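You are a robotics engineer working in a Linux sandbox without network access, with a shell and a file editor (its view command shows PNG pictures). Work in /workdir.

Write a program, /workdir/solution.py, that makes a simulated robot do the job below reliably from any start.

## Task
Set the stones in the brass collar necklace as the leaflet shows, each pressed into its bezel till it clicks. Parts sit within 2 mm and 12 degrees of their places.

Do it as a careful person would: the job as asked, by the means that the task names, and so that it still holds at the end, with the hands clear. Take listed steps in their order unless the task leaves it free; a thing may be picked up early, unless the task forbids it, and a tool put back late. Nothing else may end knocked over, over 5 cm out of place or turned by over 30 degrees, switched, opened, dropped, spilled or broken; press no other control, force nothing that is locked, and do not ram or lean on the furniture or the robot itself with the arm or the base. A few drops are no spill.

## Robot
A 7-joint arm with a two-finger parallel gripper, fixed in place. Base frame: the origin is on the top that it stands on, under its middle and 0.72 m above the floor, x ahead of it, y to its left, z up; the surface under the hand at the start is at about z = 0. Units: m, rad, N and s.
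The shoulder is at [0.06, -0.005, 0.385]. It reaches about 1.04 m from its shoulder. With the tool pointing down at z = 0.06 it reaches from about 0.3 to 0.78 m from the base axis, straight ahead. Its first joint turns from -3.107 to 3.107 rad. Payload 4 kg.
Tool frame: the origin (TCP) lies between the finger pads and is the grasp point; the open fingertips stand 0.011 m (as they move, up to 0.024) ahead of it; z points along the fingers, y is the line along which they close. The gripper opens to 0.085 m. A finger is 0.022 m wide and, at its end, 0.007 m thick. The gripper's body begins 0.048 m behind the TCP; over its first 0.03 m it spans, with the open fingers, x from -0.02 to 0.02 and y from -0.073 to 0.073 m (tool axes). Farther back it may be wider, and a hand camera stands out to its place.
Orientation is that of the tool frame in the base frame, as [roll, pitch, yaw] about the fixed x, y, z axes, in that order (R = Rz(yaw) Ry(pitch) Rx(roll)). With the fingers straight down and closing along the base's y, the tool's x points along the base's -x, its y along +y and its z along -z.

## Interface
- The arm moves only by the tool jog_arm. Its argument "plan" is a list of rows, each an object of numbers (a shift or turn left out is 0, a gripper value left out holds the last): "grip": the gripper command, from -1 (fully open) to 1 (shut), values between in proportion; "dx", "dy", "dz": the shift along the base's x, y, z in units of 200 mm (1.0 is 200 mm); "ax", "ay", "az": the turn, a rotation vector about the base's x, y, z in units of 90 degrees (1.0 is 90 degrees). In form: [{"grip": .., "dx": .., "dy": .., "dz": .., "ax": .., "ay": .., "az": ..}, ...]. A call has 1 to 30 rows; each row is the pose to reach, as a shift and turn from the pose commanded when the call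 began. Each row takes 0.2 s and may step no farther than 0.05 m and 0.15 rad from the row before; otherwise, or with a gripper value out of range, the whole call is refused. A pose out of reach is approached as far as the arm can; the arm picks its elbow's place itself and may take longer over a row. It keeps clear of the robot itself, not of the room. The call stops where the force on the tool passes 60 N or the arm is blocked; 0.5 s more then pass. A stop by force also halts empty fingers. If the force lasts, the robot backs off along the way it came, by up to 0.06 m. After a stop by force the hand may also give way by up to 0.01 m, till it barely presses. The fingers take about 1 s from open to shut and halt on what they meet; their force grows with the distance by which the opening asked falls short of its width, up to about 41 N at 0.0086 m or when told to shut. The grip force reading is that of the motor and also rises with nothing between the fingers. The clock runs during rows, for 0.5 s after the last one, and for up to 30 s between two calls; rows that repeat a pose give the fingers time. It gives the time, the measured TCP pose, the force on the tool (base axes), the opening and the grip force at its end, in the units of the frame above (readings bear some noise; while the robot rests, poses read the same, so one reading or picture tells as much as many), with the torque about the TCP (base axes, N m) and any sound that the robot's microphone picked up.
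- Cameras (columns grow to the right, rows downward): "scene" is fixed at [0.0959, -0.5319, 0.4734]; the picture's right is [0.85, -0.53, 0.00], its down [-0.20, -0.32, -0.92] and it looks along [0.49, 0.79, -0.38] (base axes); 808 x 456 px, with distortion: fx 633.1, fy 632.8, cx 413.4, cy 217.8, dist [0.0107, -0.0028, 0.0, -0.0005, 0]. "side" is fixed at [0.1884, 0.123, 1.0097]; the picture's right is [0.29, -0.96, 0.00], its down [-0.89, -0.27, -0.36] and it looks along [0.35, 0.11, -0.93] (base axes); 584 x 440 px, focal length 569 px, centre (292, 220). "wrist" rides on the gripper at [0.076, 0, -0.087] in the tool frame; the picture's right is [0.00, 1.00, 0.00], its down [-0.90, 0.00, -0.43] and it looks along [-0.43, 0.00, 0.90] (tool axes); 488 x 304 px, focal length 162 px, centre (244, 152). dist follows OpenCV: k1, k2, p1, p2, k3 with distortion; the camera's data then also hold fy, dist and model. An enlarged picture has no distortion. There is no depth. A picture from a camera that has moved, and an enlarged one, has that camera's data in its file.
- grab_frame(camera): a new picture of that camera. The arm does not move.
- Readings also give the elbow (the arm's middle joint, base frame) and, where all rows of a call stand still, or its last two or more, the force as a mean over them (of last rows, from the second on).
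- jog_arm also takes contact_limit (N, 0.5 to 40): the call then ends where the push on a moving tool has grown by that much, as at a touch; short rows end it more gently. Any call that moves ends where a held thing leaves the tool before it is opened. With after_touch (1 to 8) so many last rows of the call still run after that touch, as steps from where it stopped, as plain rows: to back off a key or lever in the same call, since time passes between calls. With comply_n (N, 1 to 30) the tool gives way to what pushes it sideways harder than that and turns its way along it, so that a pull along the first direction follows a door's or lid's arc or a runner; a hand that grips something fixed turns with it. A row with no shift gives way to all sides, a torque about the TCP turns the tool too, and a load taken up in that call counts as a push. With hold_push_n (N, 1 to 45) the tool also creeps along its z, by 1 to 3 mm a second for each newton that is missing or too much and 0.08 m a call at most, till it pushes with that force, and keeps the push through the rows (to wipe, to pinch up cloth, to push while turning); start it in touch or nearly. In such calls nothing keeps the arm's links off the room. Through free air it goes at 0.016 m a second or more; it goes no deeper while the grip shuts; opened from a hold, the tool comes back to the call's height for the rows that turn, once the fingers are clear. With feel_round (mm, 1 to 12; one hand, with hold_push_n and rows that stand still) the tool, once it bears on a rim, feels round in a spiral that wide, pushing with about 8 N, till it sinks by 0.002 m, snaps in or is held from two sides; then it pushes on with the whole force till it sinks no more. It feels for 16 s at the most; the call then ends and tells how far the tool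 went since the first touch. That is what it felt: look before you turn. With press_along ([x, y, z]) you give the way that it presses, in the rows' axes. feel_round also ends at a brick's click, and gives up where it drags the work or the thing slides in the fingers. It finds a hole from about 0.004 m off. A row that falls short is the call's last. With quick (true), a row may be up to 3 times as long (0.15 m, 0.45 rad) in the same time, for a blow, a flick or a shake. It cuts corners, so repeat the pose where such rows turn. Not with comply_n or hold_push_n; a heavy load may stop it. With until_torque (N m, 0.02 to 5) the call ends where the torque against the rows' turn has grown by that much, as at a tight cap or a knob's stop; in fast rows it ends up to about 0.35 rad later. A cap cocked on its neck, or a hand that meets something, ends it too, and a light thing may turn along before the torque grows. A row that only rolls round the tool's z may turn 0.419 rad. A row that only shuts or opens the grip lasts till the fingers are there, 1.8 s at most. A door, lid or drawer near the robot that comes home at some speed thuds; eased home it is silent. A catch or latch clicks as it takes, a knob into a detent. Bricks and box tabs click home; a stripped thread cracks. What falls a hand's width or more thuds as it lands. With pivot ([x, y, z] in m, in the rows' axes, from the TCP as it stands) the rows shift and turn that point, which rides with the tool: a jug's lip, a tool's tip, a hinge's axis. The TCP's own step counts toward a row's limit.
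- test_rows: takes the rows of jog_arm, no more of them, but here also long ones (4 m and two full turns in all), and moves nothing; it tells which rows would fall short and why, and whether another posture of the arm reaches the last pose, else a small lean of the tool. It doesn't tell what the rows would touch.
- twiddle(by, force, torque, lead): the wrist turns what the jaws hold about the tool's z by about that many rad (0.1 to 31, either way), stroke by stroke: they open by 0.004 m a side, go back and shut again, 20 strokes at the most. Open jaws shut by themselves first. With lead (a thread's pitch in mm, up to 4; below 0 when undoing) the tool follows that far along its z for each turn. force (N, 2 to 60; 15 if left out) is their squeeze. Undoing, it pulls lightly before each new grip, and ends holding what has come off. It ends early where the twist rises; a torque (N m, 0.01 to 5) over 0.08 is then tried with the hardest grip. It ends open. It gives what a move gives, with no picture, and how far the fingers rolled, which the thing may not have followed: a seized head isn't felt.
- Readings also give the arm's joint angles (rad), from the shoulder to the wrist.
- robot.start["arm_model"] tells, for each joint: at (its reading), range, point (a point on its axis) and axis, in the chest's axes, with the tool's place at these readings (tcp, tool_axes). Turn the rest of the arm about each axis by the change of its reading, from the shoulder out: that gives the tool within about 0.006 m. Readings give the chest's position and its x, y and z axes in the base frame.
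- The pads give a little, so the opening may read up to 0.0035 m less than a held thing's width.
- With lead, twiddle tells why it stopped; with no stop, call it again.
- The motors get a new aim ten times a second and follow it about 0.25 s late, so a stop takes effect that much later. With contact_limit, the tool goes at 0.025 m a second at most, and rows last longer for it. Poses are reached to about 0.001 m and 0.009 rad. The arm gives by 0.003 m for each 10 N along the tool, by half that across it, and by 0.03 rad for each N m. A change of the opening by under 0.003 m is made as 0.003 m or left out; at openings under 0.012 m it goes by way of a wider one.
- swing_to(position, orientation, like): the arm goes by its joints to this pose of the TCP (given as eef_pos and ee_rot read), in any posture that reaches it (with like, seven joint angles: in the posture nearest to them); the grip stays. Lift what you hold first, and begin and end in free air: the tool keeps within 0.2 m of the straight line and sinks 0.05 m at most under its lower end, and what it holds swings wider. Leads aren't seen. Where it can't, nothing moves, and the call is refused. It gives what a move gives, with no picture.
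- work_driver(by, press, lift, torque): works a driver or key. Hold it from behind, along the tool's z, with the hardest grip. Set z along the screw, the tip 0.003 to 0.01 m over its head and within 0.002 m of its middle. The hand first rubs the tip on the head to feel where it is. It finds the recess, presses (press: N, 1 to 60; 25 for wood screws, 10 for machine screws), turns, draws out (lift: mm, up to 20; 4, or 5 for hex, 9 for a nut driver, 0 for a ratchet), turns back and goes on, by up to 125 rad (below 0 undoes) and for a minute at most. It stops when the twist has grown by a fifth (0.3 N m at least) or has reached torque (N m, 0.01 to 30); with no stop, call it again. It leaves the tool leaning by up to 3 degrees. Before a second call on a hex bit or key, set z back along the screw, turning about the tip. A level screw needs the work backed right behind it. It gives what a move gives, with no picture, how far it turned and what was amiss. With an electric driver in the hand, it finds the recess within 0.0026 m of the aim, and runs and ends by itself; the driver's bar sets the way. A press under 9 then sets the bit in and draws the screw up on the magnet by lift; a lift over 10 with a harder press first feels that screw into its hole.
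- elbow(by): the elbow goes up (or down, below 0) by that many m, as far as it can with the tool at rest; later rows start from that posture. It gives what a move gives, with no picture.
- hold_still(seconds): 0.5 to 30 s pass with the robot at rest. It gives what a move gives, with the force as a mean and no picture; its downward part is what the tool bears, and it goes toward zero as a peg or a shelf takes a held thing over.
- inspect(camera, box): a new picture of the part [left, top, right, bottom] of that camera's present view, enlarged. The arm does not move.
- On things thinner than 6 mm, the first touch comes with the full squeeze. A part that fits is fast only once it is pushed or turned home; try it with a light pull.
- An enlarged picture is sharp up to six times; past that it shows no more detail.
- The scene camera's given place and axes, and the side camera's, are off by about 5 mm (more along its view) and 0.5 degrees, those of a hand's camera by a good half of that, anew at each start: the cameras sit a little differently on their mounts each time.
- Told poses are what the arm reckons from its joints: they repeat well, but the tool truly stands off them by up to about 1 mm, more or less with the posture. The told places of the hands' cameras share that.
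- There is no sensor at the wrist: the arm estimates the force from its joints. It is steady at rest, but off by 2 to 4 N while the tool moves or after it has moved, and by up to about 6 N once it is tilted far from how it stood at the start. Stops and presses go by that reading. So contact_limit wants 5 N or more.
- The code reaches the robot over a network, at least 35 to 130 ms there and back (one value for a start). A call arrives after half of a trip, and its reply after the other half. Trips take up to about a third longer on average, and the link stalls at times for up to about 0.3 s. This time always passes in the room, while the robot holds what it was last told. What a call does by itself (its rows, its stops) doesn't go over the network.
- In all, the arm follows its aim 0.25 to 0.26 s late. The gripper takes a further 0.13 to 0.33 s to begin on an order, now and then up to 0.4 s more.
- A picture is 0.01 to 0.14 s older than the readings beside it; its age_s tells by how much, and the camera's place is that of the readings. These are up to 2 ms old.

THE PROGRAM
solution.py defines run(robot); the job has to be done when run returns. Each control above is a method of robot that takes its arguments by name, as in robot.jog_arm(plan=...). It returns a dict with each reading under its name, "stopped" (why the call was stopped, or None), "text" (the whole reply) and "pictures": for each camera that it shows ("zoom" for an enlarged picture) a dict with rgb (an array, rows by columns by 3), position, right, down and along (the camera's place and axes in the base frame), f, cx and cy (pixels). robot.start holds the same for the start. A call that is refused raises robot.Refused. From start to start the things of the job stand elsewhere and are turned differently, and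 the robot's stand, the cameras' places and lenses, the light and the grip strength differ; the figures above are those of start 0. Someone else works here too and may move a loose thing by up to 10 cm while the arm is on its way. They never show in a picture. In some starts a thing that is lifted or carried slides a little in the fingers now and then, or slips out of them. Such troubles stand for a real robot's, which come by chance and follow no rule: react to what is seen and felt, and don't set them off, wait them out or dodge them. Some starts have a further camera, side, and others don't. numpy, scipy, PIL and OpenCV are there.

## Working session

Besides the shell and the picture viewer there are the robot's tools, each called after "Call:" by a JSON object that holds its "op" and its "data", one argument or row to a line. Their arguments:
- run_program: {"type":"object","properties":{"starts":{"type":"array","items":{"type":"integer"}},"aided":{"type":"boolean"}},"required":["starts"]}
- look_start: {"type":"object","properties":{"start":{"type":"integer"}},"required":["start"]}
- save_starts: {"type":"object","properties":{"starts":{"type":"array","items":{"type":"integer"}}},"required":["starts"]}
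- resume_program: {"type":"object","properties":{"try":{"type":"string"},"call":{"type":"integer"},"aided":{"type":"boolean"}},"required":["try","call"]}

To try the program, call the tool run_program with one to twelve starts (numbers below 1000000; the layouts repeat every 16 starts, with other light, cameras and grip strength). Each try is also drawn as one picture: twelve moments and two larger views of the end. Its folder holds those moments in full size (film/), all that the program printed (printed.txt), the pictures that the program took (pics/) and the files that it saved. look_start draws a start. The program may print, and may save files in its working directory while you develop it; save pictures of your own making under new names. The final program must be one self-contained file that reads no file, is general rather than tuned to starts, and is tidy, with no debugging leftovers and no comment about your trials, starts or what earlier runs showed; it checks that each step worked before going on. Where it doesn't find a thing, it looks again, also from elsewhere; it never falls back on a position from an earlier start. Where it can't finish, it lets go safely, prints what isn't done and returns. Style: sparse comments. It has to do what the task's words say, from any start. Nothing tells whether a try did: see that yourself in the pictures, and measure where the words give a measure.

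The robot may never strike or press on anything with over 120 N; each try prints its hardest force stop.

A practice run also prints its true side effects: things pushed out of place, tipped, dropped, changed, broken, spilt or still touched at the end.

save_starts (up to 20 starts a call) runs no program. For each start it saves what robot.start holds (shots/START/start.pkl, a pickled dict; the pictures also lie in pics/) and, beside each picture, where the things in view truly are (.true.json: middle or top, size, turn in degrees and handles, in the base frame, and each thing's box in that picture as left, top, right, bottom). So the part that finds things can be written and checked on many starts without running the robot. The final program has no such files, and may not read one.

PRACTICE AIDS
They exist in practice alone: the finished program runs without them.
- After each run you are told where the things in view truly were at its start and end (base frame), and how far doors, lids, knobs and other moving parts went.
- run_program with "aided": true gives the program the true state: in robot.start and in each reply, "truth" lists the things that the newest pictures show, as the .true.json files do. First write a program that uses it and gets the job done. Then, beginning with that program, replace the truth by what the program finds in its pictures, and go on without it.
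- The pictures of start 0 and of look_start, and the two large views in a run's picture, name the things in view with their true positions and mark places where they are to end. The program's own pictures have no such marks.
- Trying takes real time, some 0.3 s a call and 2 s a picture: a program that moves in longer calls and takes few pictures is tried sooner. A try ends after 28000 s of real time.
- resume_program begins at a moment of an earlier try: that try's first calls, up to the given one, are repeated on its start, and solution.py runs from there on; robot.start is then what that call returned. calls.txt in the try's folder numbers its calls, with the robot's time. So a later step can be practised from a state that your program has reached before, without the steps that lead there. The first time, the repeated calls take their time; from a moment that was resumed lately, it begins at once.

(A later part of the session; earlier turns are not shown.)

```bash
cd /workdir && cat src/a_model.py src/b_vision.py
```

```text
"""Sets the stones in the brass collar, in the order of the leaflet's steps."""
from dataclasses import dataclass, field, replace
from functools import lru_cache
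from itertools import product

import cv2
import numpy as np
from scipy import ndimage
from scipy.linalg import block_diag
from scipy.optimize import least_squares
from scipy.spatial.transform import Rotation

MM = 1e-3
UP = np.array([0.0, 0.0, 1.0])

SHAPE = {"red": "round", "white": "round", "teal": "oval", "blue": "square",
         "orange": "drop", "green": "drop"}
SYMMETRY = {"round": 0, "oval": 2, "square": 4, "drop": 1}
# Hue in degrees, its spread, and the least saturation.
HUES = {"red": (-3, 13, 0.25), "orange": (25, 8, 0.42), "green": (113, 28, 0.2),
        "teal": (175, 18, 0.22), "blue": (230, 15, 0.3)}

# The leaflet's steps: colour and bezel middle in mm. The collar's y points to the clasp.
LEAFLET = [
    [("red", -66.2, 4.2), ("white", -48.1, -13.9), ("red", -25.3, -25.5), ("white", 0.0, -29.5),
     ("red", 25.3, -25.5), ("white", 48.1, -13.9), ("red", 66.2, 4.2)],
    [("teal", -65.7, -38.1), ("blue", -34.5, -53.9), ("teal", 0.0, -59.5),
     ("blue", 34.5, -53.9), ("teal", 65.7, -38.1)],
    [("orange", -35.0, -88.0), ("green", 0.0, -92.2), ("orange", 35.0, -88.0)],
]
PLATE_CIRCLE = (-29.5 * MM, 87.5 * MM)
NECK_CIRCLE = (52.0 * MM, 68.0 * MM)
TRAY_HALF = np.array([0.293, 0.143])
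# The jig's stops: ranges of x and y.
STOPS = [((-0.098, -0.0875), (-0.06, 0.013)), ((0.0875, 0.098), (-0.06, 0.013)),
         ((-0.022, 0.022), (-0.128, -0.117)), ((-0.022, 0.022), (0.117, 0.128))]

# Heights over the felt.
SEAT, LIP, BEZEL_FLOOR, RIM, POST, STOP = np.array([0.8, 2.4, 2.8, 4.1, 3.8, 8.0]) * MM
TRAY_HEIGHT, FELT_GIVE = 24.2 * MM, 0.8 * MM
STONE_WAIST, STONE_SIDE, STONE_HEIGHT = 2.7 * MM, 8 * MM, 12 * MM
BEZEL_PLAY = 0.5 * MM

# Fingertips ahead of the TCP, when shut and when a stone's width apart.
TIP_SHUT, TIP = 24.4 * MM, 24.7 * MM
CAMERA_IN_TOOL = np.array([0.076, 0.0, -0.087])
MAX_OPENING = 0.085
PAD_HALF, FINGER_END = 11 * MM, 7 * MM
# The fingertips stay this far over a stone's foot, so that they clear the bezel's rim.
BITE = 3.5 * MM
PITCH_RANGE = (-0.75, 0.97)


class GiveUp(Exception):
    pass


def wrap(angle):
    return (angle + np.pi) % (2 * np.pi) - np.pi


def direction(angle):
    return np.array([np.cos(angle), np.sin(angle), 0.0])


def ring(centre, radius, count=8):
    return centre + radius * np.array([direction(a) for a in np.arange(count) * 2 * np.pi / count])


def rot_z(angle):
    return Rotation.from_rotvec(angle * UP).as_matrix()


def place(pose, points):
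    """Points of a thing at pose (x, y, z, yaw), or at each of many poses, in the base frame."""
    pose = np.asarray(pose)[..., None, :]
    c, s = np.cos(pose[..., 3]), np.sin(pose[..., 3])
    x, y, z = np.atleast_2d(points).T
    return np.stack([c * x - s * y, s * x + c * y, z + 0 * c], -1) + pose[..., :3]


def local(pose, points):
    return (np.asarray(points) - pose[:3]) @ rot_z(pose[3])


@lru_cache(None)
def outline(shape, count=48):
    """A stone's girdle and its outward normals."""
    t = (np.arange(count) + 0.5) * 2 * np.pi / count
    c, s = np.cos(t), np.sin(t)
    if shape == "round":
        x, y = 7 * c, 7 * s
    elif shape == "oval":
        x, y = 9 * c, 12 * s
    elif shape == "square":
        x, y = 8 * np.array([c, s]) / (abs(c) ** 5 + abs(s) ** 5) ** 0.2
    else:
        u = 1 - abs(t - np.pi / 2) / (np.pi / 2)
        x = np.where(s > 0, 9 * np.sign(c) * (1 - u * u), 9 * c)
        y = np.where(s > 0, 17.3 * u, 9 * s) - 4
    points = np.c_[x, y, 0 * x] * MM
    normals = np.cross(np.roll(points, -1, 0) - np.roll(points, 1, 0), UP)
    return points, normals / np.linalg.norm(normals, axis=1)[:, None]


@lru_cache(None)
def body(shape):
    """Points on a stone's surface, from the middle of its foot."""
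    girdle, normals = outline(shape)
    rings = [girdle - normals * 0.4 * MM, girdle + UP * 0.6 * MM]
    for a in np.radians([0, 15, 30, 45, 60, 75]):
        rings.append(girdle * np.cos(a) + UP * (STONE_SIDE + (STONE_HEIGHT - STONE_SIDE) * np.sin(a)))
    return np.vstack(rings)


@dataclass(eq=False)
class Bezel:
    colour: str
    at: np.ndarray
    step: int
    filled: bool = False
    done: bool = False

    @property
    def shape(self):
        return SHAPE[self.colour]

    def pose(self, collar):
        return np.r_[place(collar, self.at)[0], collar[3]]


@dataclass(eq=False)
class Stone:
    """A loose stone; its pose is under its middle, level with its lowest point."""
    colour: str
    pose: np.ndarray
    strength: float = 1.0
    upright: bool = False
    lean: np.ndarray = field(default_factory=lambda: np.eye(3))

    @property
    def shape(self):
        return SHAPE[self.colour]

    @property
    def axis(self):
        return rot_z(self.pose[3]) @ self.lean[:, 2]

    @property
    def middle(self):
        return self.pose[:3] + UP * STONE_HEIGHT / 2

    def leaned(self, points=None):
        """Points of the upright stone, or its whole body, as it leans, from its pose."""
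        whole = body(self.shape) @ self.lean.T
        origin = np.r_[self.lean[:2, 2] * STONE_HEIGHT / 2, whole[:, 2].min()]
        return (whole if points is None else points @ self.lean.T) - origin


@dataclass
class Load:
    """A held stone: its foot in the tool frame, its yaw from the heading, and the pitch to put it down at."""
    colour: str
    foot: np.ndarray
    yaw: float
    pitch: float
    upright: bool
    true: bool

    @property
    def shape(self):
        return SHAPE[self.colour]


def make_bezels():
    return [Bezel(colour, np.array([x, y, 0.0]) * MM, step)
            for step, row in enumerate(LEAFLET) for colour, x, y in row]


def sample(image, uv, outside=0):
    flat = (uv - 0.5).astype(np.float32).reshape(-1, uv.shape[-2], 2)
    values = cv2.remap(image, flat, None, cv2.INTER_LINEAR, borderValue=(outside,) * 4)
    return values.reshape(uv.shape[:-1] + image.shape[2:])


def ramp(value, low, high):
    return np.clip((value - low) / (high - low), 0, 1).astype(np.float32)


class View:
    """A picture and its camera; mount corrects the told pose (shift and turn, camera axes)."""

    def __init__(self, picture, mount=np.zeros(6)):
        self.picture = picture
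        self.rgb = np.asarray(picture["rgb"], np.float32)
        self.size = np.array(self.rgb.shape[1::-1])
        self.f = picture["f"]
        self.centre = np.array([picture["cx"], picture["cy"]])
        self.told = Rotation.from_matrix(np.array([picture[k] for k in ("right", "down", "along")]).T)
        self.remount(mount)

    def remount(self, mount):
        self.p = np.asarray(self.picture["position"]) + self.told.apply(mount[:3])
        self.R = (self.told * Rotation.from_rotvec(mount[3:])).as_matrix()
        return self

    def project(self, points):
        q = (points - self.p) @ self.R
        uv = self.centre + self.f * q[..., :2] / np.maximum(q[..., 2:], 1e-3)
        return np.clip(uv, -1e4, 1e4)

    def sees(self, points, margin=2):
        uv = self.project(points)
        return np.all((uv > margin) & (uv < self.size - margin), -1)

    def scale(self, point):
        """Pixels per metre at that point."""
        return self.f / ((point - self.p) @ self.R[:, 2])

    def on_level(self, uv, z):
        ray = self.R @ np.r_[(uv - self.centre) / self.f, 1]
        return self.p + ray * (z - self.p[2]) / ray[2]

    def slopes(self, channels, sigma):
        """Gradient images, scaled so that a step of height one gives one."""
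        sigma = max(sigma, 0.8)
        smooth = cv2.GaussianBlur(channels, (0, 0), sigma) * np.float32(2.5 * sigma)
        return np.gradient(smooth, axis=1), np.gradient(smooth, axis=0)


class Plan:
    """A level rectangle in a frame's axes, onto which pictures are rectified."""

    def __init__(self, frame, x_range, y_range, cell):
        self.frame, self.cell, self.corner = frame, cell, np.array([x_range[0], y_range[0]])
        self.x, self.y = np.meshgrid(np.arange(*x_range, cell), np.arange(*y_range, cell))
        flat = np.c_[self.x.ravel(), self.y.ravel(), np.zeros(self.x.size)]
        self.points = place(frame, flat).reshape(self.x.shape + (3,))

    def draw(self, view, image):
        return sample(image, view.project(self.points))


def brass_mask(rgb):
    r, b = rgb[..., 0], rgb[..., 2]
    return np.maximum(ramp((r - b) / (r + b + 20), 0.22, 0.42), ramp(r, 170, 230))


def climb(score, start, span, counts=7, rounds=3):
    """Maximises score(poses) on a grid about start that shrinks from round to round."""
    best, span = np.array(start, float), np.array(span, float)
    axes = [np.linspace(-1, 1, n) if s else [0.0] for s, n in np.broadcast(span, counts)]
    grid = np.array(list(product(*axes)))
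    for _ in range(rounds):
        poses = best + grid * span
        values = score(poses)
        best = poses[values.argmax()]
        span = span * 2.4 / (np.asarray(counts) - 1)
    return best, float(values.max())


def collar_template(plan, bezels, yaw):
    x, y, _ = local(np.r_[0, 0, 0, yaw], plan.points).transpose(2, 0, 1)
    y = y + PLATE_CIRCLE[0]
    from_neck, from_middle = np.hypot(x, y - NECK_CIRCLE[0]), np.hypot(x, y - PLATE_CIRCLE[0])
    image = ((from_middle < PLATE_CIRCLE[1]) & (from_neck > NECK_CIRCLE[1])).astype(np.float32)
    for bezel in bezels:
        hole = place([0, 0, 0, yaw], outline(bezel.shape)[0] + bezel.at - [0, PLATE_CIRCLE[0], 0])
        corners = np.round((hole[:, :2] - plan.corner) / plan.cell * 16).astype(np.int32)
        cv2.fillConvexPoly(image, corners, 0.4 if bezel.filled else 0.0, shift=4)
    return cv2.GaussianBlur(image, (0, 0), 0.8)


def match_collar(view, bezels, felt, centre, reach, cell, yaws):
    """The collar's pose, to a cell or so, and its correlation with the picture."""
    half = 0.096
    span = (-reach - half, reach + half)
    plan = Plan(np.r_[centre[:2], felt + BEZEL_FLOOR, 0], span, span, cell)
    patch = Plan(np.zeros(4), (-half, half), (-half, half), cell)
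    shine = np.sqrt(np.maximum(view.rgb @ np.float32([1, 0.5, -0.7]), 0))
    blur = max(0.3, 0.4 * cell * view.scale(plan.frame[:3]))
    image = plan.draw(view, cv2.GaussianBlur(shine, (0, 0), min(blur, 4)))
    image[~view.sees(plan.points)] = 7
    image += np.indices(image.shape).sum(0) % 2 * np.float32(0.5)
    best = (None, -1.0)
    for yaw in yaws:
        fit = cv2.matchTemplate(image, collar_template(patch, bezels, yaw), cv2.TM_CCOEFF_NORMED)
        _, value, _, spot = cv2.minMaxLoc(fit)
        if value > best[1]:
            middle = centre[:2] + np.array(spot) * cell - reach
            origin = place(np.r_[middle, felt, yaw], [0, -PLATE_CIRCLE[0], 0])[0]
            best = (np.r_[origin, yaw], value)
    return best


def outward_normals(uv):
    tangents = np.roll(uv, -1, 0) - np.roll(uv, 1, 0)
    normals = tangents[:, ::-1] * [1, -1] / (np.linalg.norm(tangents, axis=1)[:, None] + 1e-9)
    return normals * np.sign(np.sum(normals * (uv - uv.mean(0))))


def slope_along(slopes, uv, directions):
    return sum(sample(slope, uv).reshape(uv.shape[:-1] + (-1,)) * directions[..., [k]] for k, slope in enumerate(slopes))


def fit_outline(view, slopes, rate, pose, points, span, counts=7):
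    """Moves the pose till its outline lies on the picture's edges; span is (x, y, z, yaw, swelling)."""
    normals = outward_normals(view.project(place(pose, points)))
    swell = normals * view.scale(pose[:3])

    def response(poses):
        at = view.project(place(poses[..., :4], points)) + swell * poses[..., 4, None, None]
        return rate(slope_along(slopes, at, normals))

    best, _ = climb(lambda poses: response(poses).mean(-1), np.r_[pose, 0], span, counts)
    return best[:4], response(best)


def rising(slope):
    return slope[..., 0]


def falling(slope):
    return -slope[..., 0]


def changing(slope):
    size = np.linalg.norm(slope, axis=-1)
    return size / (size + 0.3)


def find_bezels(view, collar, bezels, reach):
    """Where the dark floors of these bezels are seen: {bezel: pixel of its middle}."""
    mask = brass_mask(view.rgb)
    scale = view.scale(place(collar, [0, -0.045, 0])[0])
    coarse, fine = view.slopes(mask, scale * 0.9 * MM), view.slopes(mask, scale * 0.25 * MM)
    found = {}
    for bezel in bezels:
        girdle, normals = outline(bezel.shape)
        pose = bezel.pose(collar)
        # The floor is bounded by the rim's top on the near side and by the wall's foot beyond.
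        near = ((local(pose, view.p) - girdle) * normals).sum(1) > 0
        edge = girdle + normals * BEZEL_PLAY + np.where(near, RIM, BEZEL_FLOOR)[:, None] * UP
        if view.sees(place(pose, edge)).all():
            pose, _ = fit_outline(view, coarse, rising, pose, edge, (reach, reach, 0, 0, 0), 11)
            pose, response = fit_outline(view, fine, rising, pose, edge, (0.8 * MM, 0.8 * MM, 0, 0, 1 * MM), 9)
            if np.mean(response > 0.2) > 0.8:
                found[bezel] = view.project(pose[:3] + UP * BEZEL_FLOOR)
    return found


def fit_collar(view, collar, found):
    """The collar's pose from the bezels found, and how many of them agree with it."""
    seen = np.array([view.on_level(uv, collar[2] + BEZEL_FLOOR)[:2] for uv in found.values()])
    model = np.array([bezel.at for bezel in found])

    def misfit(xy_yaw):
        return place(np.insert(xy_yaw, 2, 0), model)[:, :2] - seen

    def residual(xy_yaw):
        return np.r_[misfit(xy_yaw).ravel() / (0.15 * MM), (xy_yaw[2] - collar[3]) / 0.01]

    best = least_squares(residual, collar[[0, 1, 3]], loss="soft_l1").x
    return np.insert(best, 2, collar[2]), int(np.sum(np.linalg.norm(misfit(best), axis=1) < 0.8 * MM))


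def fit_mount(sightings, collar):
    """The wrist camera's mounting error and the collar's pose, from several views of the bezels."""
    def residual(v):
        pose = collar + np.insert(v[6:9], 2, 0) * MM
        parts = [v[:3] / 3, v[3:6] / 6, v[9:10] / 5, v[10:] / 0.2]
        for (view, found), sag in zip(sightings, v[10:].reshape(-1, 3)):
            points = place(pose, [bezel.at * (1 + v[9] * MM) + UP * BEZEL_FLOOR for bezel in found]) + sag * MM
            error = view.remount(v[:6] * MM).project(points) - np.array(list(found.values()))
            parts.append(error.ravel() / view.scale(points.mean(0)) / (0.2 * MM))
        return np.concatenate(parts)

    v = least_squares(residual, np.zeros(10 + 3 * len(sightings)), loss="soft_l1").x
    trace('  scale', v[9])  #dbg
    return v[:6] * MM, collar + np.insert(v[6:9], 2, 0) * MM


def likeness(rgb, colour):
    """How much each pixel looks like a stone of that colour."""
    hue, saturation, value = cv2.split(cv2.cvtColor(cv2.GaussianBlur(rgb, (0, 0), 0.7), cv2.COLOR_RGB2HSV))
    if colour == "white":
        return ramp(saturation, 0.36, 0.22) * value / np.float32(170)
    if colour == "orange":
        # Overexposed orange turns yellow.
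        hue -= 5 * ramp(value, 246, 254)
    middle, spread, least = HUES[colour]
    off = abs((hue - middle + 180) % 360 - 180)
    return ramp(off, spread + 5, spread) * ramp(saturation * value / (value + 12), least, least + 0.15)


def spot_stones(view, frame, reach, colours):
    """Patches of stone colour and size round a point: (colour, position, strength)."""
    cell = 1 * MM
    span = (-reach - 0.02, reach + 0.02)
    plan = Plan(frame, span, span, cell)
    seen = view.sees(plan.points) & (np.hypot(plan.x, plan.y) < reach)
    radius = np.hypot(*np.mgrid[-20:21, -20:21]) * cell

    def mean_over(part, image):
        return cv2.filter2D(plan.draw(view, image), -1, (part / part.sum()).astype(np.float32))

    spots = []
    for colour in colours:
        sizes = np.linalg.norm(outline(SHAPE[colour])[0], axis=1)
        inner, outer = radius < sizes.mean() - 0.5 * MM, abs(radius - sizes.max() - 5 * MM) < 2 * MM
        alike = likeness(view.rgb, colour)
        core = mean_over(inner, alike)
        if colour == "white":
            # Felt is grey and brass glares, so white has to be far paler than what is round it.
            pale = view.rgb.min(-1)
            around = mean_over(outer, pale) / (mean_over(outer, np.ones_like(pale)) + 1e-3)
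            strength = ramp(np.minimum(core * 170, mean_over(inner, pale)) / np.maximum(around, 40), 1.1, 2.6)
        else:
            strength = (core - 1.3 * mean_over(outer, alike)) / np.maximum(core, 0.7)
        peaks = seen & (strength > 0.3) & (core == ndimage.maximum_filter(core, 13))
        for at in sorted(zip(*np.nonzero(peaks)), key=lambda at: -strength[at]):
            if all(np.linalg.norm(plan.points[at] - p) > 0.012 for c, p, _ in spots if c == colour):
                spots.append((colour, plan.points[at], float(strength[at])))
    return spots


def silhouette(view, points, pose, count=56):
    """Evenly spaced points of a stone's body that lie on its outline in this view."""
    uv = view.project(place(pose, points)).astype(np.float32)
    loop = cv2.convexHull(uv, returnPoints=False).ravel()
    loop = np.r_[loop, loop[0]]
    length = np.r_[0, np.cumsum(np.linalg.norm(np.diff(uv[loop], axis=0), axis=1))]
    marks = np.arange(count) * length[-1] / count
    return np.array([np.interp(marks, length, points[loop, k]) for k in range(3)]).T


def rough_stone(view, colour, pose, reach):
    """A stone's pose from its colour patch, whichever way it is turned, and the patch's contrast."""
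    shape = SHAPE[colour]
    slopes = view.slopes(likeness(view.rgb, colour), view.scale(pose[:3]) * 1 * MM)
    turns = np.arange(0, 2 * np.pi / SYMMETRY[shape] - 0.01, np.pi / 12) if SYMMETRY[shape] else [0.0]
    fits = []
    for turn in turns:
        start = pose + [0, 0, 0, turn]
        span = (reach, reach, 0, 0.13 * (shape != "round"), 0)
        fits.append(fit_outline(view, slopes, falling, start, silhouette(view, body(shape), start), span, (9, 9, 3, 5, 3)))
    pose, response = max(fits, key=lambda fit: fit[1].mean())
    return pose, float(response.mean())


def tones(rgb):
    light = np.log(rgb + 25)
    return light - np.float32(0.5) * light.mean(-1, keepdims=True)


def fine_stone(view, stone, pose, reach=1 * MM):
    """A stone's pose from its edges, and the share of its outline that shows as an edge."""
    channels = tones(view.rgb)
    for sigma, span, turn in ((0.35 * MM, reach, 0.15), (0.2 * MM, 0.4 * MM, 0.04)):
        slopes = view.slopes(channels, view.scale(pose[:3]) * sigma)
        spans = (span, span, 0, turn * (stone.shape != "round"), 0.4 * MM)
        pose, response = fit_outline(view, slopes, changing, pose, silhouette(view, stone.leaned(), pose), spans, (9, 9, 3, 7, 5))
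    return pose, float(np.mean(response > 0.25))


def triangulate(top, slant, level, doubt):
    """Where two lines of sight, each (camera, point), meet; a point of the second."""
    def on_level(sight, z):
        camera, point = sight
        return camera + (point - camera) * (z - camera[2]) / (point[2] - camera[2])

    gap, higher = (on_level(top, z) - on_level(slant, z) for z in (level, level + 1 * MM))
    rate = (higher - gap) / MM
    point = on_level(slant, level - gap @ rate / (rate @ rate + (0.15 * MM / doubt) ** 2))
    return point, float(np.linalg.norm(point - on_level(top, point[2])))


def trace_outline(view, colour, middle, count=60):
    """The outline round a stone's middle: the smoothest loop along the strongest edges."""
    scale = view.scale(middle)
    radii = np.arange(3.5, 17, 0.15) * MM * scale
    spokes = ring(np.zeros(3), 1, count)[:, None, :2]
    uv = view.project(middle) + radii[:, None] * spokes
    alike = likeness(view.rgb, colour)

    def outward(image, sigma):
        return slope_along(view.slopes(image, sigma * scale), uv, spokes)

    gain = changing(outward(tones(view.rgb), 0.2 * MM)) + 0.7 * np.clip(falling(outward(alike, 0.4 * MM)), -1, 0.6)
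    if colour != "white":
        gain += 0.03 * np.cumsum(sample(alike, uv) - 0.4, 1)
    steps = np.arange(len(radii))
    bend = 0.006 * np.subtract.outer(steps, steps) ** 2
    # Three times round, of which the second is kept, so that the loop closes.
    total, origins = np.zeros(len(radii)), []
    for row in np.tile(gain, (3, 1)):
        origins.append((total - bend).argmax(1))
        total = (total - bend).max(1) + row
    loop = [total.argmax()]
    for origin in origins[:0:-1]:
        loop.append(origin[loop[-1]])
    return uv[np.arange(count), loop[::-1][count:2 * count]]


def tangent_planes(view, uv, middle, count=36):
    """Planes through the camera that touch an outline: outward normals, and distances from the middle."""
    sides = ring(np.zeros(3), 1, count)[:, :2]
    reach = ((uv - view.centre) / view.f @ sides.T).max(0)
    normals = np.c_[sides, -reach] @ view.R.T
    normals /= np.linalg.norm(normals, axis=1)[:, None]
    return normals, normals @ (view.p - middle)


def rim_evidence(view, shape, axes, middle):
    """For or against a pose: whether the foot's sharp rim shows where it would cross the stone's face."""
    girdle, normals = outline(shape)
    sight = (view.p - middle) / np.linalg.norm(view.p - middle)
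    shown = ramp(normals @ axes.T @ sight, 0.1, 0.3) * ramp(-axes[:, 2] @ sight, 0.1, 0.3)
    if not shown.any():
        return 0.0
    scale = view.scale(middle)
    uv = view.project(middle + (girdle - normals * 0.25 * MM - UP * (STONE_HEIGHT / 2 - 0.25 * MM)) @ axes.T)
    across = outward_normals(uv)
    at = uv + across * (np.arange(-1.2, 1.21, 0.1) * MM * scale)[:, None, None]
    sharp, soft = (np.linalg.norm(slope_along(view.slopes(tones(view.rgb), blur * scale), at, across), axis=-1)
                   for blur in (0.2 * MM, 0.5 * MM))
    step = ndimage.maximum_filter1d(np.maximum(sharp - 0.52 * soft, 0), 5, axis=0)
    return float(((step / (step + 0.01) - 0.5) @ shown).max() / len(shown))


def likeliest_height(views, colour, middle):
    """The point on the first view's line of sight that has the stone's colour in the others."""
    sight = views[0].p - middle
    points = middle + sight / sight[2] * np.arange(-12, 16)[:, None] * MM
    alike = sum(sample(cv2.GaussianBlur(likeness(view.rgb, colour), (0, 0), 3 * MM * view.scale(middle)), view.project(points))
                for view in views[1:])
    return points[alike.argmax()]


def fit_lean(views, colour, middle, ground):
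    """The misfit, axes and middle of a stone that lies anyhow, from its outlines in several views."""
    shape, unit = SHAPE[colour], 0.35 * MM
    points = (body(shape) - UP * STONE_HEIGHT / 2).T
    planes = [tangent_planes(view, trace_outline(view, colour, middle), middle) for view in views]
    normals, reach = (np.concatenate(part) for part in zip(*planes, ([-UP], [middle[2] - ground])))
    weight = np.r_[np.ones(len(reach) - 1), 10]
    # A stone's underside mirrors what it lies on, so the outline may fall short there.
    under = (normals[:, 2] < -0.2) & (weight == 1)
    # Besides the stone's own shift, each view may be off a little.
    offsets = block_diag(*(plane[0] @ view.R[:, :2] for view, plane in zip(views, planes)), np.zeros((1, 0)))
    design = np.c_[normals, offsets]
    prior = np.r_[np.zeros(3), np.ones(offsets.shape[1])]

    def best_of(turns):
        gaps = (reach - (np.float32(normals) @ np.float32(turns.as_matrix() @ points)).max(-1)) / unit
        trust = np.broadcast_to(weight, gaps.shape)
        for _ in range(5):
            weighted = design.T * trust[:, None]
            shifts = np.linalg.solve(weighted @ design + np.diag(prior), weighted @ gaps[..., None])[..., 0]
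            errors = gaps - shifts @ design.T
            sure = np.where((errors < 0) & under, 0.15, 1)
            trust = weight * sure / (1 + errors ** 2)
        costs = ((sure * np.log1p(errors ** 2)) @ weight + shifts ** 2 @ prior) / weight.sum()
        best = int(costs.argmin())
        return costs[best], turns[best], middle + shifts[best, :3] * unit

    spins = np.arange(0, 360 / SYMMETRY[shape], 30) if SYMMETRY[shape] else [0]
    around = np.array(list(product((-1, 0, 1), repeat=3)))
    fits = []
    for tilt in range(0, 181, 30):
        _, turn, _ = best_of(Rotation.from_euler("ZYZ", list(product(range(0, 360, 30), [tilt], spins)), degrees=True))
        for step in (0.2, 0.15, 0.1, 0.05, 0.025):
            cost, turn, centre = best_of(Rotation.from_rotvec(around * step) * turn)
        axes = turn.as_matrix()
        sunk = ramp(ground - centre[2] - (axes[2] @ points).min(), 1 * MM, 1.8 * MM)
        rim = sum(rim_evidence(view, shape, axes, centre) for view in views)
        fits.append((cost + 0.25 * sunk - 1.25 * rim, axes, centre))
    trace("   leans", [(round(np.degrees(np.arccos(np.clip(f[1][2, 2], -1, 1)))), round(float(f[0]), 2)) for f in fits])  #dbg
    return min(fits, key=lambda fit: fit[0])


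def find_lean(views, colour, middle, ground):
    """The best fit from the supposed place, from the height that the colour suggests, and from the first result."""
    fits = [fit_lean(views, colour, middle, ground)]
    fits.append(fit_lean(views, colour, fits[0][2], ground))
    point = likeliest_height(views, colour, middle)
    if abs(point[2] - middle[2]) > 5 * MM:
        fits.append(fit_lean(views, colour, point, point[2] - 8 * MM))
    return min(fits, key=lambda fit: fit[0])
```

```bash
cd /workdir && cat src/c_arm.py src/d_room.py
```

```text
def hand_axes(heading, pitch=0.0):
    """Fingers down, the camera toward heading; a positive pitch swings the fingers that way."""
    return rot_z(heading) @ np.diag([1.0, -1.0, -1.0]) @ Rotation.from_euler("y", pitch).as_matrix()


@dataclass
class Pose:
    p: np.ndarray
    heading: float
    pitch: float = 0.0

    @property
    def R(self):
        return hand_axes(self.heading, self.pitch)

    def shifted(self, by):
        return Pose(self.p + by, self.heading, self.pitch)

    def at_height(self, z):
        return Pose(np.r_[self.p[:2], z], self.heading, self.pitch)

    def backed_to(self, z):
        """Drawn back along the fingers to that height, if it is lower."""
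        return self.shifted(max(z - self.p[2], 0) * (UP - np.tan(np.clip(self.pitch, -0.6, 0.6)) * direction(self.heading)))


def pose_of(p, R):
    return Pose(p, np.arctan2(R[0, 1], -R[1, 1]), np.arctan2(R[2, 0], -R[2, 2]))


class Arm:
    MAX_TWIST = np.radians(150)

    def __init__(self, robot):
        self.robot, self.state = robot, robot.start
        model = robot.start["arm_model"]
        chest, axes = np.array(robot.start["chest position"]), np.array(robot.start["chest axes"])
        joints = chest + np.array(model["point"] + [model["tcp"]]) @ axes
        self.shoulder = np.r_[joints[0, :2], joints[1, 2]]
        upper, fore, self.hand_length = (np.linalg.norm(joints[a] - joints[b]) for a, b in ((1, 3), (3, 5), (5, 7)))
        self.links = upper, fore
        folded = np.sqrt(upper ** 2 + fore ** 2 + 2 * upper * fore * np.cos(model["range"][3][1]))
        self.span = (folded + 0.02, upper + fore - 0.015)
        self.wide = View(robot.start["pictures"]["wrist"])
        self.lever = self.wide.told.inv().apply(self.wide.p - self.p)
        self.mount = np.zeros(6)
        self.grip = -1.0
        self.snaps = 0
        self.aim_p, self.aim_R = self.p, self.R

    @property
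    def p(self):
        return np.array(self.state["eef_pos"], float)

    @property
    def R(self):
        return Rotation.from_euler("xyz", self.state["ee_rot"]).as_matrix()

    @property
    def pose(self):
        return pose_of(self.p, self.R)

    @property
    def width(self):
        return self.state["gripper_width"]

    @property
    def empty(self):
        return self.width < max(8 * MM, (1 - self.grip) / 2 * MAX_OPENING + 0.5 * MM)

    @property
    def force(self):
        return np.array(self.state["force"], float)

    def wrist(self, pose):
        return pose.p - pose.R[:, 2] * self.hand_length - self.shoulder

    def twist(self, pose):
        """The camera's side as seen from the shoulder; the last joint follows it."""
        wrist = self.wrist(pose)
        return wrap(pose.heading - np.arctan2(wrist[1], wrist[0]))

    def bend(self, pose):
        """How far the wrist is bent down from the forearm, with the elbow up. Near nought it may flip over."""
        wrist = self.wrist(pose)
        (upper, fore), stretch = self.links, np.linalg.norm(wrist)
        slope = np.arcsin(wrist[2] / stretch) - np.arccos(np.clip((stretch ** 2 + fore ** 2 - upper ** 2) / (2 * stretch * fore), -1, 1))
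        under = np.sin(slope) * direction(np.arctan2(wrist[1], wrist[0])) - np.cos(slope) * UP
        return np.arcsin(np.clip(pose.R[:, 2] @ under, -1, 1))

    def strain(self, pose):
        """A cost for poses that bring the wrist near its limits."""
        return max(0, abs(self.twist(pose)) - 2) + 5 * max(0, 0.2 - self.bend(pose))

    def flipped(self):
        return abs(self.state["joint angles"][4]) > 1.8 and self.bend(self.pose) > 0.1

    def raise_elbow(self, tolerance):
        """The elbow drifts sideways as the hand turns."""
        wrist = self.wrist(self.pose)
        if abs(np.cross(wrist, self.state["elbow"] - self.shoulder)[2]) > tolerance * np.linalg.norm(wrist[:2]):
            self.note(self.robot.elbow(by=0.4))
            trace("    elbow", np.array(self.state["joint angles"]), (self.p - self.aim_p) * 1e3)  #dbg

    def unwind(self):
        """From high up, swings the joints into their plainest posture."""
        bearing = np.arctan2(*self.wrist(self.pose)[1::-1])
        for pitch in (0.0, 0.5, 0.9):
            goal = Pose(np.r_[self.shoulder[:2], 0.38] + direction(bearing) * (0.45 + 0.2 * pitch), bearing, pitch)
            angles = Rotation.from_matrix(goal.R).as_euler("xyz")
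            try:
                self.note(self.robot.swing_to(position=goal.p.tolist(), orientation=angles.tolist(),
                                              like=[float(bearing), 0.4, 0, 1.5, 0, 1.2 - pitch, 0]))
            except self.robot.Refused:
                trace("    swing refused", pitch)  #dbg
                continue
            self.aim_p, self.aim_R = self.p, self.R
            trace("    UNWOUND", np.array(self.state["joint angles"]))  #dbg
            return

    def reaches(self, pose):
        stretch = np.linalg.norm(self.wrist(pose))
        return self.span[0] < stretch < self.span[1] and abs(self.twist(pose)) < self.MAX_TWIST

    def note(self, reply):
        self.state = reply
        heard = " ".join(line for line in reply["text"].splitlines() if line.startswith("heard"))
        self.snaps += "snap" in heard or "click" in heard
        for line in reply["text"].splitlines():  #dbg
            if ("heard" in line and "snap" not in line) or (line.split(":")[0] not in self.robot.start and not line.startswith(("joints allow", "heard", "stopped in row", "mean force", "stops so far"))): trace("      >", line[:150])  #dbg

    def send(self, waypoints, **options):
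        """Runs through (position, axes) waypoints; False if the arm was stopped or fell short."""
        for first in range(0, len(waypoints), 20):
            part = waypoints[first:first + 20]
            rows = []
            for p, R in part:
                turn = Rotation.from_matrix(R @ self.aim_R.T).as_rotvec()
                values = np.r_[self.grip, (p - self.aim_p) / 0.2, turn / (np.pi / 2)]
                rows.append(dict(zip(("grip", "dx", "dy", "dz", "ax", "ay", "az"), map(float, values))))
            self.note(self.robot.jog_arm(plan=rows, **options))
            self.aim_p, self.aim_R = part[-1]
            if self.state["stopped"] or "out of reach" in self.state["text"]:
                self.aim_p, self.aim_R = self.p, self.R
                return False
        return True

    def path(self, goals, stride):
        """Waypoints through the goals, turning the way that keeps the last joint in its range."""
        start = self.pose
        start.p = self.aim_p
        last_joint = self.state["joint angles"][-1]
        twist = last_joint + wrap(self.twist(start) - last_joint)
        waypoints = []
        for goal in goals:
            swing = wrap(goal.heading - self.twist(goal) - start.heading + twist)
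            end_twist = self.twist(goal)
            if abs(wrap(goal.heading - start.heading)) < 0.05 and abs(swing) < 0.1:
                end_twist = twist + wrap(end_twist - twist)
            turn, tilt, shift = swing + end_twist - twist, goal.pitch - start.pitch, goal.p - start.p
            rows = max(np.linalg.norm(shift) / stride, np.hypot(turn, tilt) / 0.125)
            if rows < 0.01 and goal is not goals[-1]:
                continue
            for k in np.linspace(0, 1, int(rows) + 2)[1:]:
                waypoints.append((start.p + k * shift, hand_axes(start.heading + k * turn, start.pitch + k * tilt)))
            start, twist = goal, end_twist
        return waypoints

    def move(self, *goals, stride=0.04, **options):
        """Moves through free air; False if the last goal was not reached."""
        for _ in range(2):
            if not self.send(self.path(goals, stride), **options):
                return False
            if np.linalg.norm(self.p - self.aim_p) > 2 * MM:
                self.rest()
            if np.linalg.norm(self.p - self.aim_p) < 2 * MM:
                return True
            trace("    missed by", (self.p - self.aim_p) * 1e3, self.force)  #dbg
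            self.aim_p, self.aim_R, goals = self.p, self.R, goals[-1:]
            if np.linalg.norm(self.force) > 10:
                break
        return np.linalg.norm(self.p - goals[-1].p) < 4 * MM

    def nudge(self, shift, axes=None, stride=0.004, **options):
        """Shifts the commanded pose, whatever the tool bears."""
        count = int(np.linalg.norm(shift) / stride) + 1
        axes = self.aim_R if axes is None else axes
        return self.send([(self.aim_p + shift * k / count, axes) for k in range(1, count + 1)], **options)

    def settle(self, goal, tolerance):
        """Brings a held stone to a goal. The arm steps by a millimetre, so it comes down anew till it lands near."""
        bias = np.zeros(3)
        for attempt in range(10):
            if self.empty or not self.move(goal.shifted(bias + UP * 4 * MM), goal.shifted(bias), stride=0.005):
                return False
            self.rest()
            miss = goal.p - self.p
            if np.linalg.norm(miss[:2]) < tolerance * (1 + 0.06 * attempt) and abs(miss[2]) < 1 * MM:
                trace("   settle", attempt, miss * 1e3, bias * 1e3)  #dbg
                return True
            bias = np.clip(bias + miss * 0.4, -1.5 * MM, 1.5 * MM)
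        return np.linalg.norm(miss) < 1.2 * MM

    def rest(self):
        self.note(self.robot.hold_still(seconds=0.5))

    def set_opening(self, opening, now=True):
        self.grip = float(np.clip(1 - 2 * opening / MAX_OPENING, -1, 1))
        if now:
            before = self.p
            self.nudge(np.zeros(3))
            if np.linalg.norm(self.p - before) > 1.5 * MM:
                self.aim_p = self.p

    def pinch(self, width):
        """Grips lightly, since a hard squeeze shoots a stone out from between the fingertips."""
        for opening in np.arange(width - 2.5 * MM, 7 * MM, -3.2 * MM):
            self.set_opening(opening)
            if self.width > opening + 1.1 * MM:
                return

    def wrist_view(self, picture):
        """The camera's place is taken from the tool's, so that both share one reckoning."""
        position = self.p + View(picture).told.apply(self.lever)
        return View(dict(picture, position=position), self.mount)

    def picture(self, camera="wrist"):
        picture = self.robot.grab_frame(camera=camera)["pictures"][camera]
        return self.wrist_view(picture) if camera == "wrist" else View(picture)

    def pixels(self, tool_points):
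        start = self.robot.start
        R = Rotation.from_euler("xyz", start["ee_rot"]).as_matrix()
        return self.wide.remount(self.mount).project(tool_points @ R.T + start["eef_pos"])

    def zoom(self, points):
        """An enlarged wrist picture that holds these points, taken at rest."""
        self.rest()
        size = self.wide.size
        uv = self.pixels((points - self.p) @ self.R)
        low, high = np.clip(uv.min(0), 0, size), np.clip(uv.max(0), 0, size)
        half = size / 2 * np.clip(np.max((high - low) / size), 1 / 6, 1)
        middle = np.clip((low + high) / 2, half, size - half)
        box = [int(round(v)) for v in (*(middle - half), *(middle + half))]
        return self.wrist_view(self.robot.inspect(camera="wrist", box=box)["pictures"]["zoom"])

    def hidden(self, view, point):
        """Whether the hand may hide that point from the wrist camera."""
        eye, at = (view.p - self.p) @ self.R, (point - self.p) @ self.R
        if at[0] > PAD_HALF:
            return False
        _, y, z = eye + (at - eye) * (eye[0] - PAD_HALF) / (eye[0] - at[0])
        return z < TIP + 0.008 and abs(y) < self.width / 2 + 0.02 + 0.6 * (TIP - z)


def rectangle(x_range, y_range, z, step=0.004):
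    """Points along the border of a level rectangle."""
    xs, ys = (np.linspace(*span, int(np.ptp(span) / step) + 2) for span in (x_range, y_range))
    return np.array([(x, y, z) for x, y in (*product(xs, y_range), *product(x_range, ys))])


@lru_cache(None)
def hand_points(gap_mm):
    """Points on the hull of the fingers, the gripper, its fittings and the wrist, in the tool frame."""
    gap = gap_mm * MM / 2
    # Sections: z, and the half widths along x and y.
    z, x, y = np.array([(-0.075, 0.02, 0.073), (-0.048, 0.02, 0.068), (-0.03, 0.02, 0.058), (-0.012, 0.014, gap + 0.03),
                        (0.0, 0.012, gap + 0.014), (0.012, 0.011, gap + 0.01), (TIP, 0.011, gap + 0.007)]).T
    parts = [rectangle(*np.outer([np.interp(at, z, x), np.interp(at, z, y)], (-1, 1)), at, 0.014)
             for at in np.linspace(z[0], TIP, 12)]
    parts += [ring(UP * at, 0.04, 14) for at in (-0.085, -0.11, -0.14, -0.17, -0.2)]
    parts += [ring(UP * at, 0.047) for at in (-0.26, -0.32)]
    parts += [rectangle((-0.057, -0.035), (-0.019, 0.019), at, 0.02) for at in (-0.076, -0.098, -0.12)]
    parts += [[(x, y, z) for x, z in ((0.06, -0.09), (0.087, -0.078), (0.1, -0.102)) for y in (-0.016, 0, 0.016)]]
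    parts += [rectangle((0.04, 0.083), (-0.046, 0.046), at, 0.04) for at in (-0.128, -0.16)]
    return np.vstack(parts)


def box_distance(points, low, high):
    outside = np.maximum(np.array(low) - points, points - np.array(high))
    return np.linalg.norm(np.maximum(outside, 0), axis=-1) + np.minimum(outside.max(-1), 0)


def room_distance(points, tray):
    """The least distance of these points from the robot's stand and from the leaflet behind the tray."""
    stand = box_distance(points, (-0.088, -0.128, 0.055), (0.126, 0.223, 0.101))
    pedestal = np.maximum(np.linalg.norm(points[:, :2] - (0.0, 0.045), axis=1) - 0.11, points[:, 2] - 0.06)
    column = np.linalg.norm(points[:, :2] - (0.06, 0.0), axis=1) - 0.06
    pole = np.linalg.norm(points[:, :2] - (-0.05, 0.175), axis=1) - 0.06
    x, y, z = local(tray, points).T
    leaflet = np.max([(0.165 + 0.45 * z - y) * 0.9, abs(x) - 0.26, z - 0.25, y - 0.4], axis=0)
    return min(part.min() for part in (stand, pedestal, column, pole, leaflet))


def room_clearance(pose, tray, opening):
    """How far the hand is from the room's things, and its body from the stones."""
    hull = hand_points(round(opening / MM))
    points = pose.p + hull @ pose.R.T
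    return min(room_distance(points, tray), points[hull[:, 2] < -0.02, 2].min() - tray[2] - 0.01)


def finger_clearance(pose, opening, obstacles):
    """The least distance of these points from the fingers and from the space between them."""
    x, y, z = ((obstacles - pose.p) @ pose.R).T
    outer = opening / 2 + FINGER_END + 0.55 * np.maximum(TIP - z, 0)
    return np.max([abs(x) - PAD_HALF, abs(y) - outer, z - TIP], axis=0).min()


def stone_width(shape, yaw):
    """A stone's width between the pads, at that yaw from the hand's heading."""
    return np.ptp(outline(shape)[0] @ direction(np.pi / 2 - yaw))


def grip_yaws(shape):
    """The yaws from the hand's heading at which a stone sits squarely between the pads."""
    if shape == "round":
        return np.arange(24) * np.pi / 12
    return np.arange(4) * np.pi / 2 if shape == "square" else np.array([-np.pi / 2, np.pi / 2])


def pad_contacts(stone, heading):
    """Where the pads meet a stone: the point between them, its width, and how far it is out of square."""
    girdle = place(stone.pose, stone.leaned(outline(stone.shape)[0] + UP * STONE_WAIST))
    across = direction(heading + np.pi / 2)
    reach = (girdle - girdle.mean(0)) @ across
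    left, right = (np.average(girdle, 0, np.exp(side * reach / (0.2 * MM))) for side in (1, -1))
    width = np.ptp(place(stone.pose, stone.leaned()) @ across)
    return (left + right) / 2, width, np.linalg.norm(np.cross(left - right, across)) / width


def righting(stone, heading, pitch):
    """The pitch at which to put a stone down, and its tilt then: on its foot if that can be, else on its side."""
    tilt = np.arctan2(stone.axis @ direction(heading), stone.axis[2])
    end = np.clip(pitch + tilt, *PITCH_RANGE)
    if abs(pitch + tilt - end) < 0.7:
        return end, abs(pitch + tilt - end)
    for side in (np.pi / 2, -np.pi / 2):
        end = pitch + wrap(tilt - side)
        if abs(tilt) > 2 and PITCH_RANGE[0] - 0.03 < end < PITCH_RANGE[1] + 0.03:
            return end, np.pi / 2
    return pitch, 2 * np.pi


@dataclass
class Grasp:
    """How to take a stone; foot is the tool's point on which the stone will stand at end_pitch."""
    pose: Pose
    width: float
    opening: float
    foot: np.ndarray
    end_pitch: float = 0.0
    direct: bool = False


def square_grasp(stone, heading):
    """The grasp from which a stone can be pressed into its bezel."""
    width = pad_contacts(stone, heading)[1]
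    pose = Pose(stone.pose[:3] + UP * (BITE + TIP), heading)
    return Grasp(pose, width, width + 10 * MM, UP * (BITE + TIP), direct=True)


def free_grasp(stone, heading, pitch, end_pitch, floor):
    """A grasp whose pads stay over the floor, here and when the stone is put down, and how poor it is."""
    waist, width, _ = pad_contacts(stone, heading)
    axes, down = hand_axes(heading, pitch), -hand_axes(0, end_pitch)[2]
    stands = np.max((place(stone.pose, stone.leaned()) - waist) @ axes @ down)
    x, inset = (grid.ravel() * MM for grid in np.mgrid[-10:10.1:0.5, -2:9.1:0.25])
    band = np.linspace(-STONE_WAIST, STONE_WAIST, 5)[:, None, None] * (stone.axis @ axes)
    inside = np.minimum(PAD_HALF - abs(x + band[..., 0]), inset - band[..., 2])

    def over_pads(angle):
        return PAD_HALF * abs(np.sin(angle)) + x * np.sin(angle) + inset * np.cos(angle)

    fall = np.maximum(over_pads(end_pitch) + 0.3 * MM - stands, 0) / MM
    scrape = np.maximum(over_pads(pitch) + floor - waist[2], 0) / MM
    poor = np.exp(-inside / (1.5 * MM)).clip(0, 3).mean(0) * 3 + 0.35 * fall ** 2 + 10 * scrape + 20 * abs(x)
    best = poor.argmin()
    held = np.array([x[best], 0, TIP - inset[best]])
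    middle = (stone.middle - waist) @ axes
    foot = held + middle + down * (stands + fall[best] * MM - middle @ down)
    trace("   free", held * 1e3, "fall", fall[best], "inside", inside[:, best] * 1e3) if VERBOSE else 0  #dbg
    return Grasp(Pose(waist - axes @ held, heading, pitch), width, width + 10 * MM, foot, end_pitch), poor[best]


VERBOSE = False  #dbg
```

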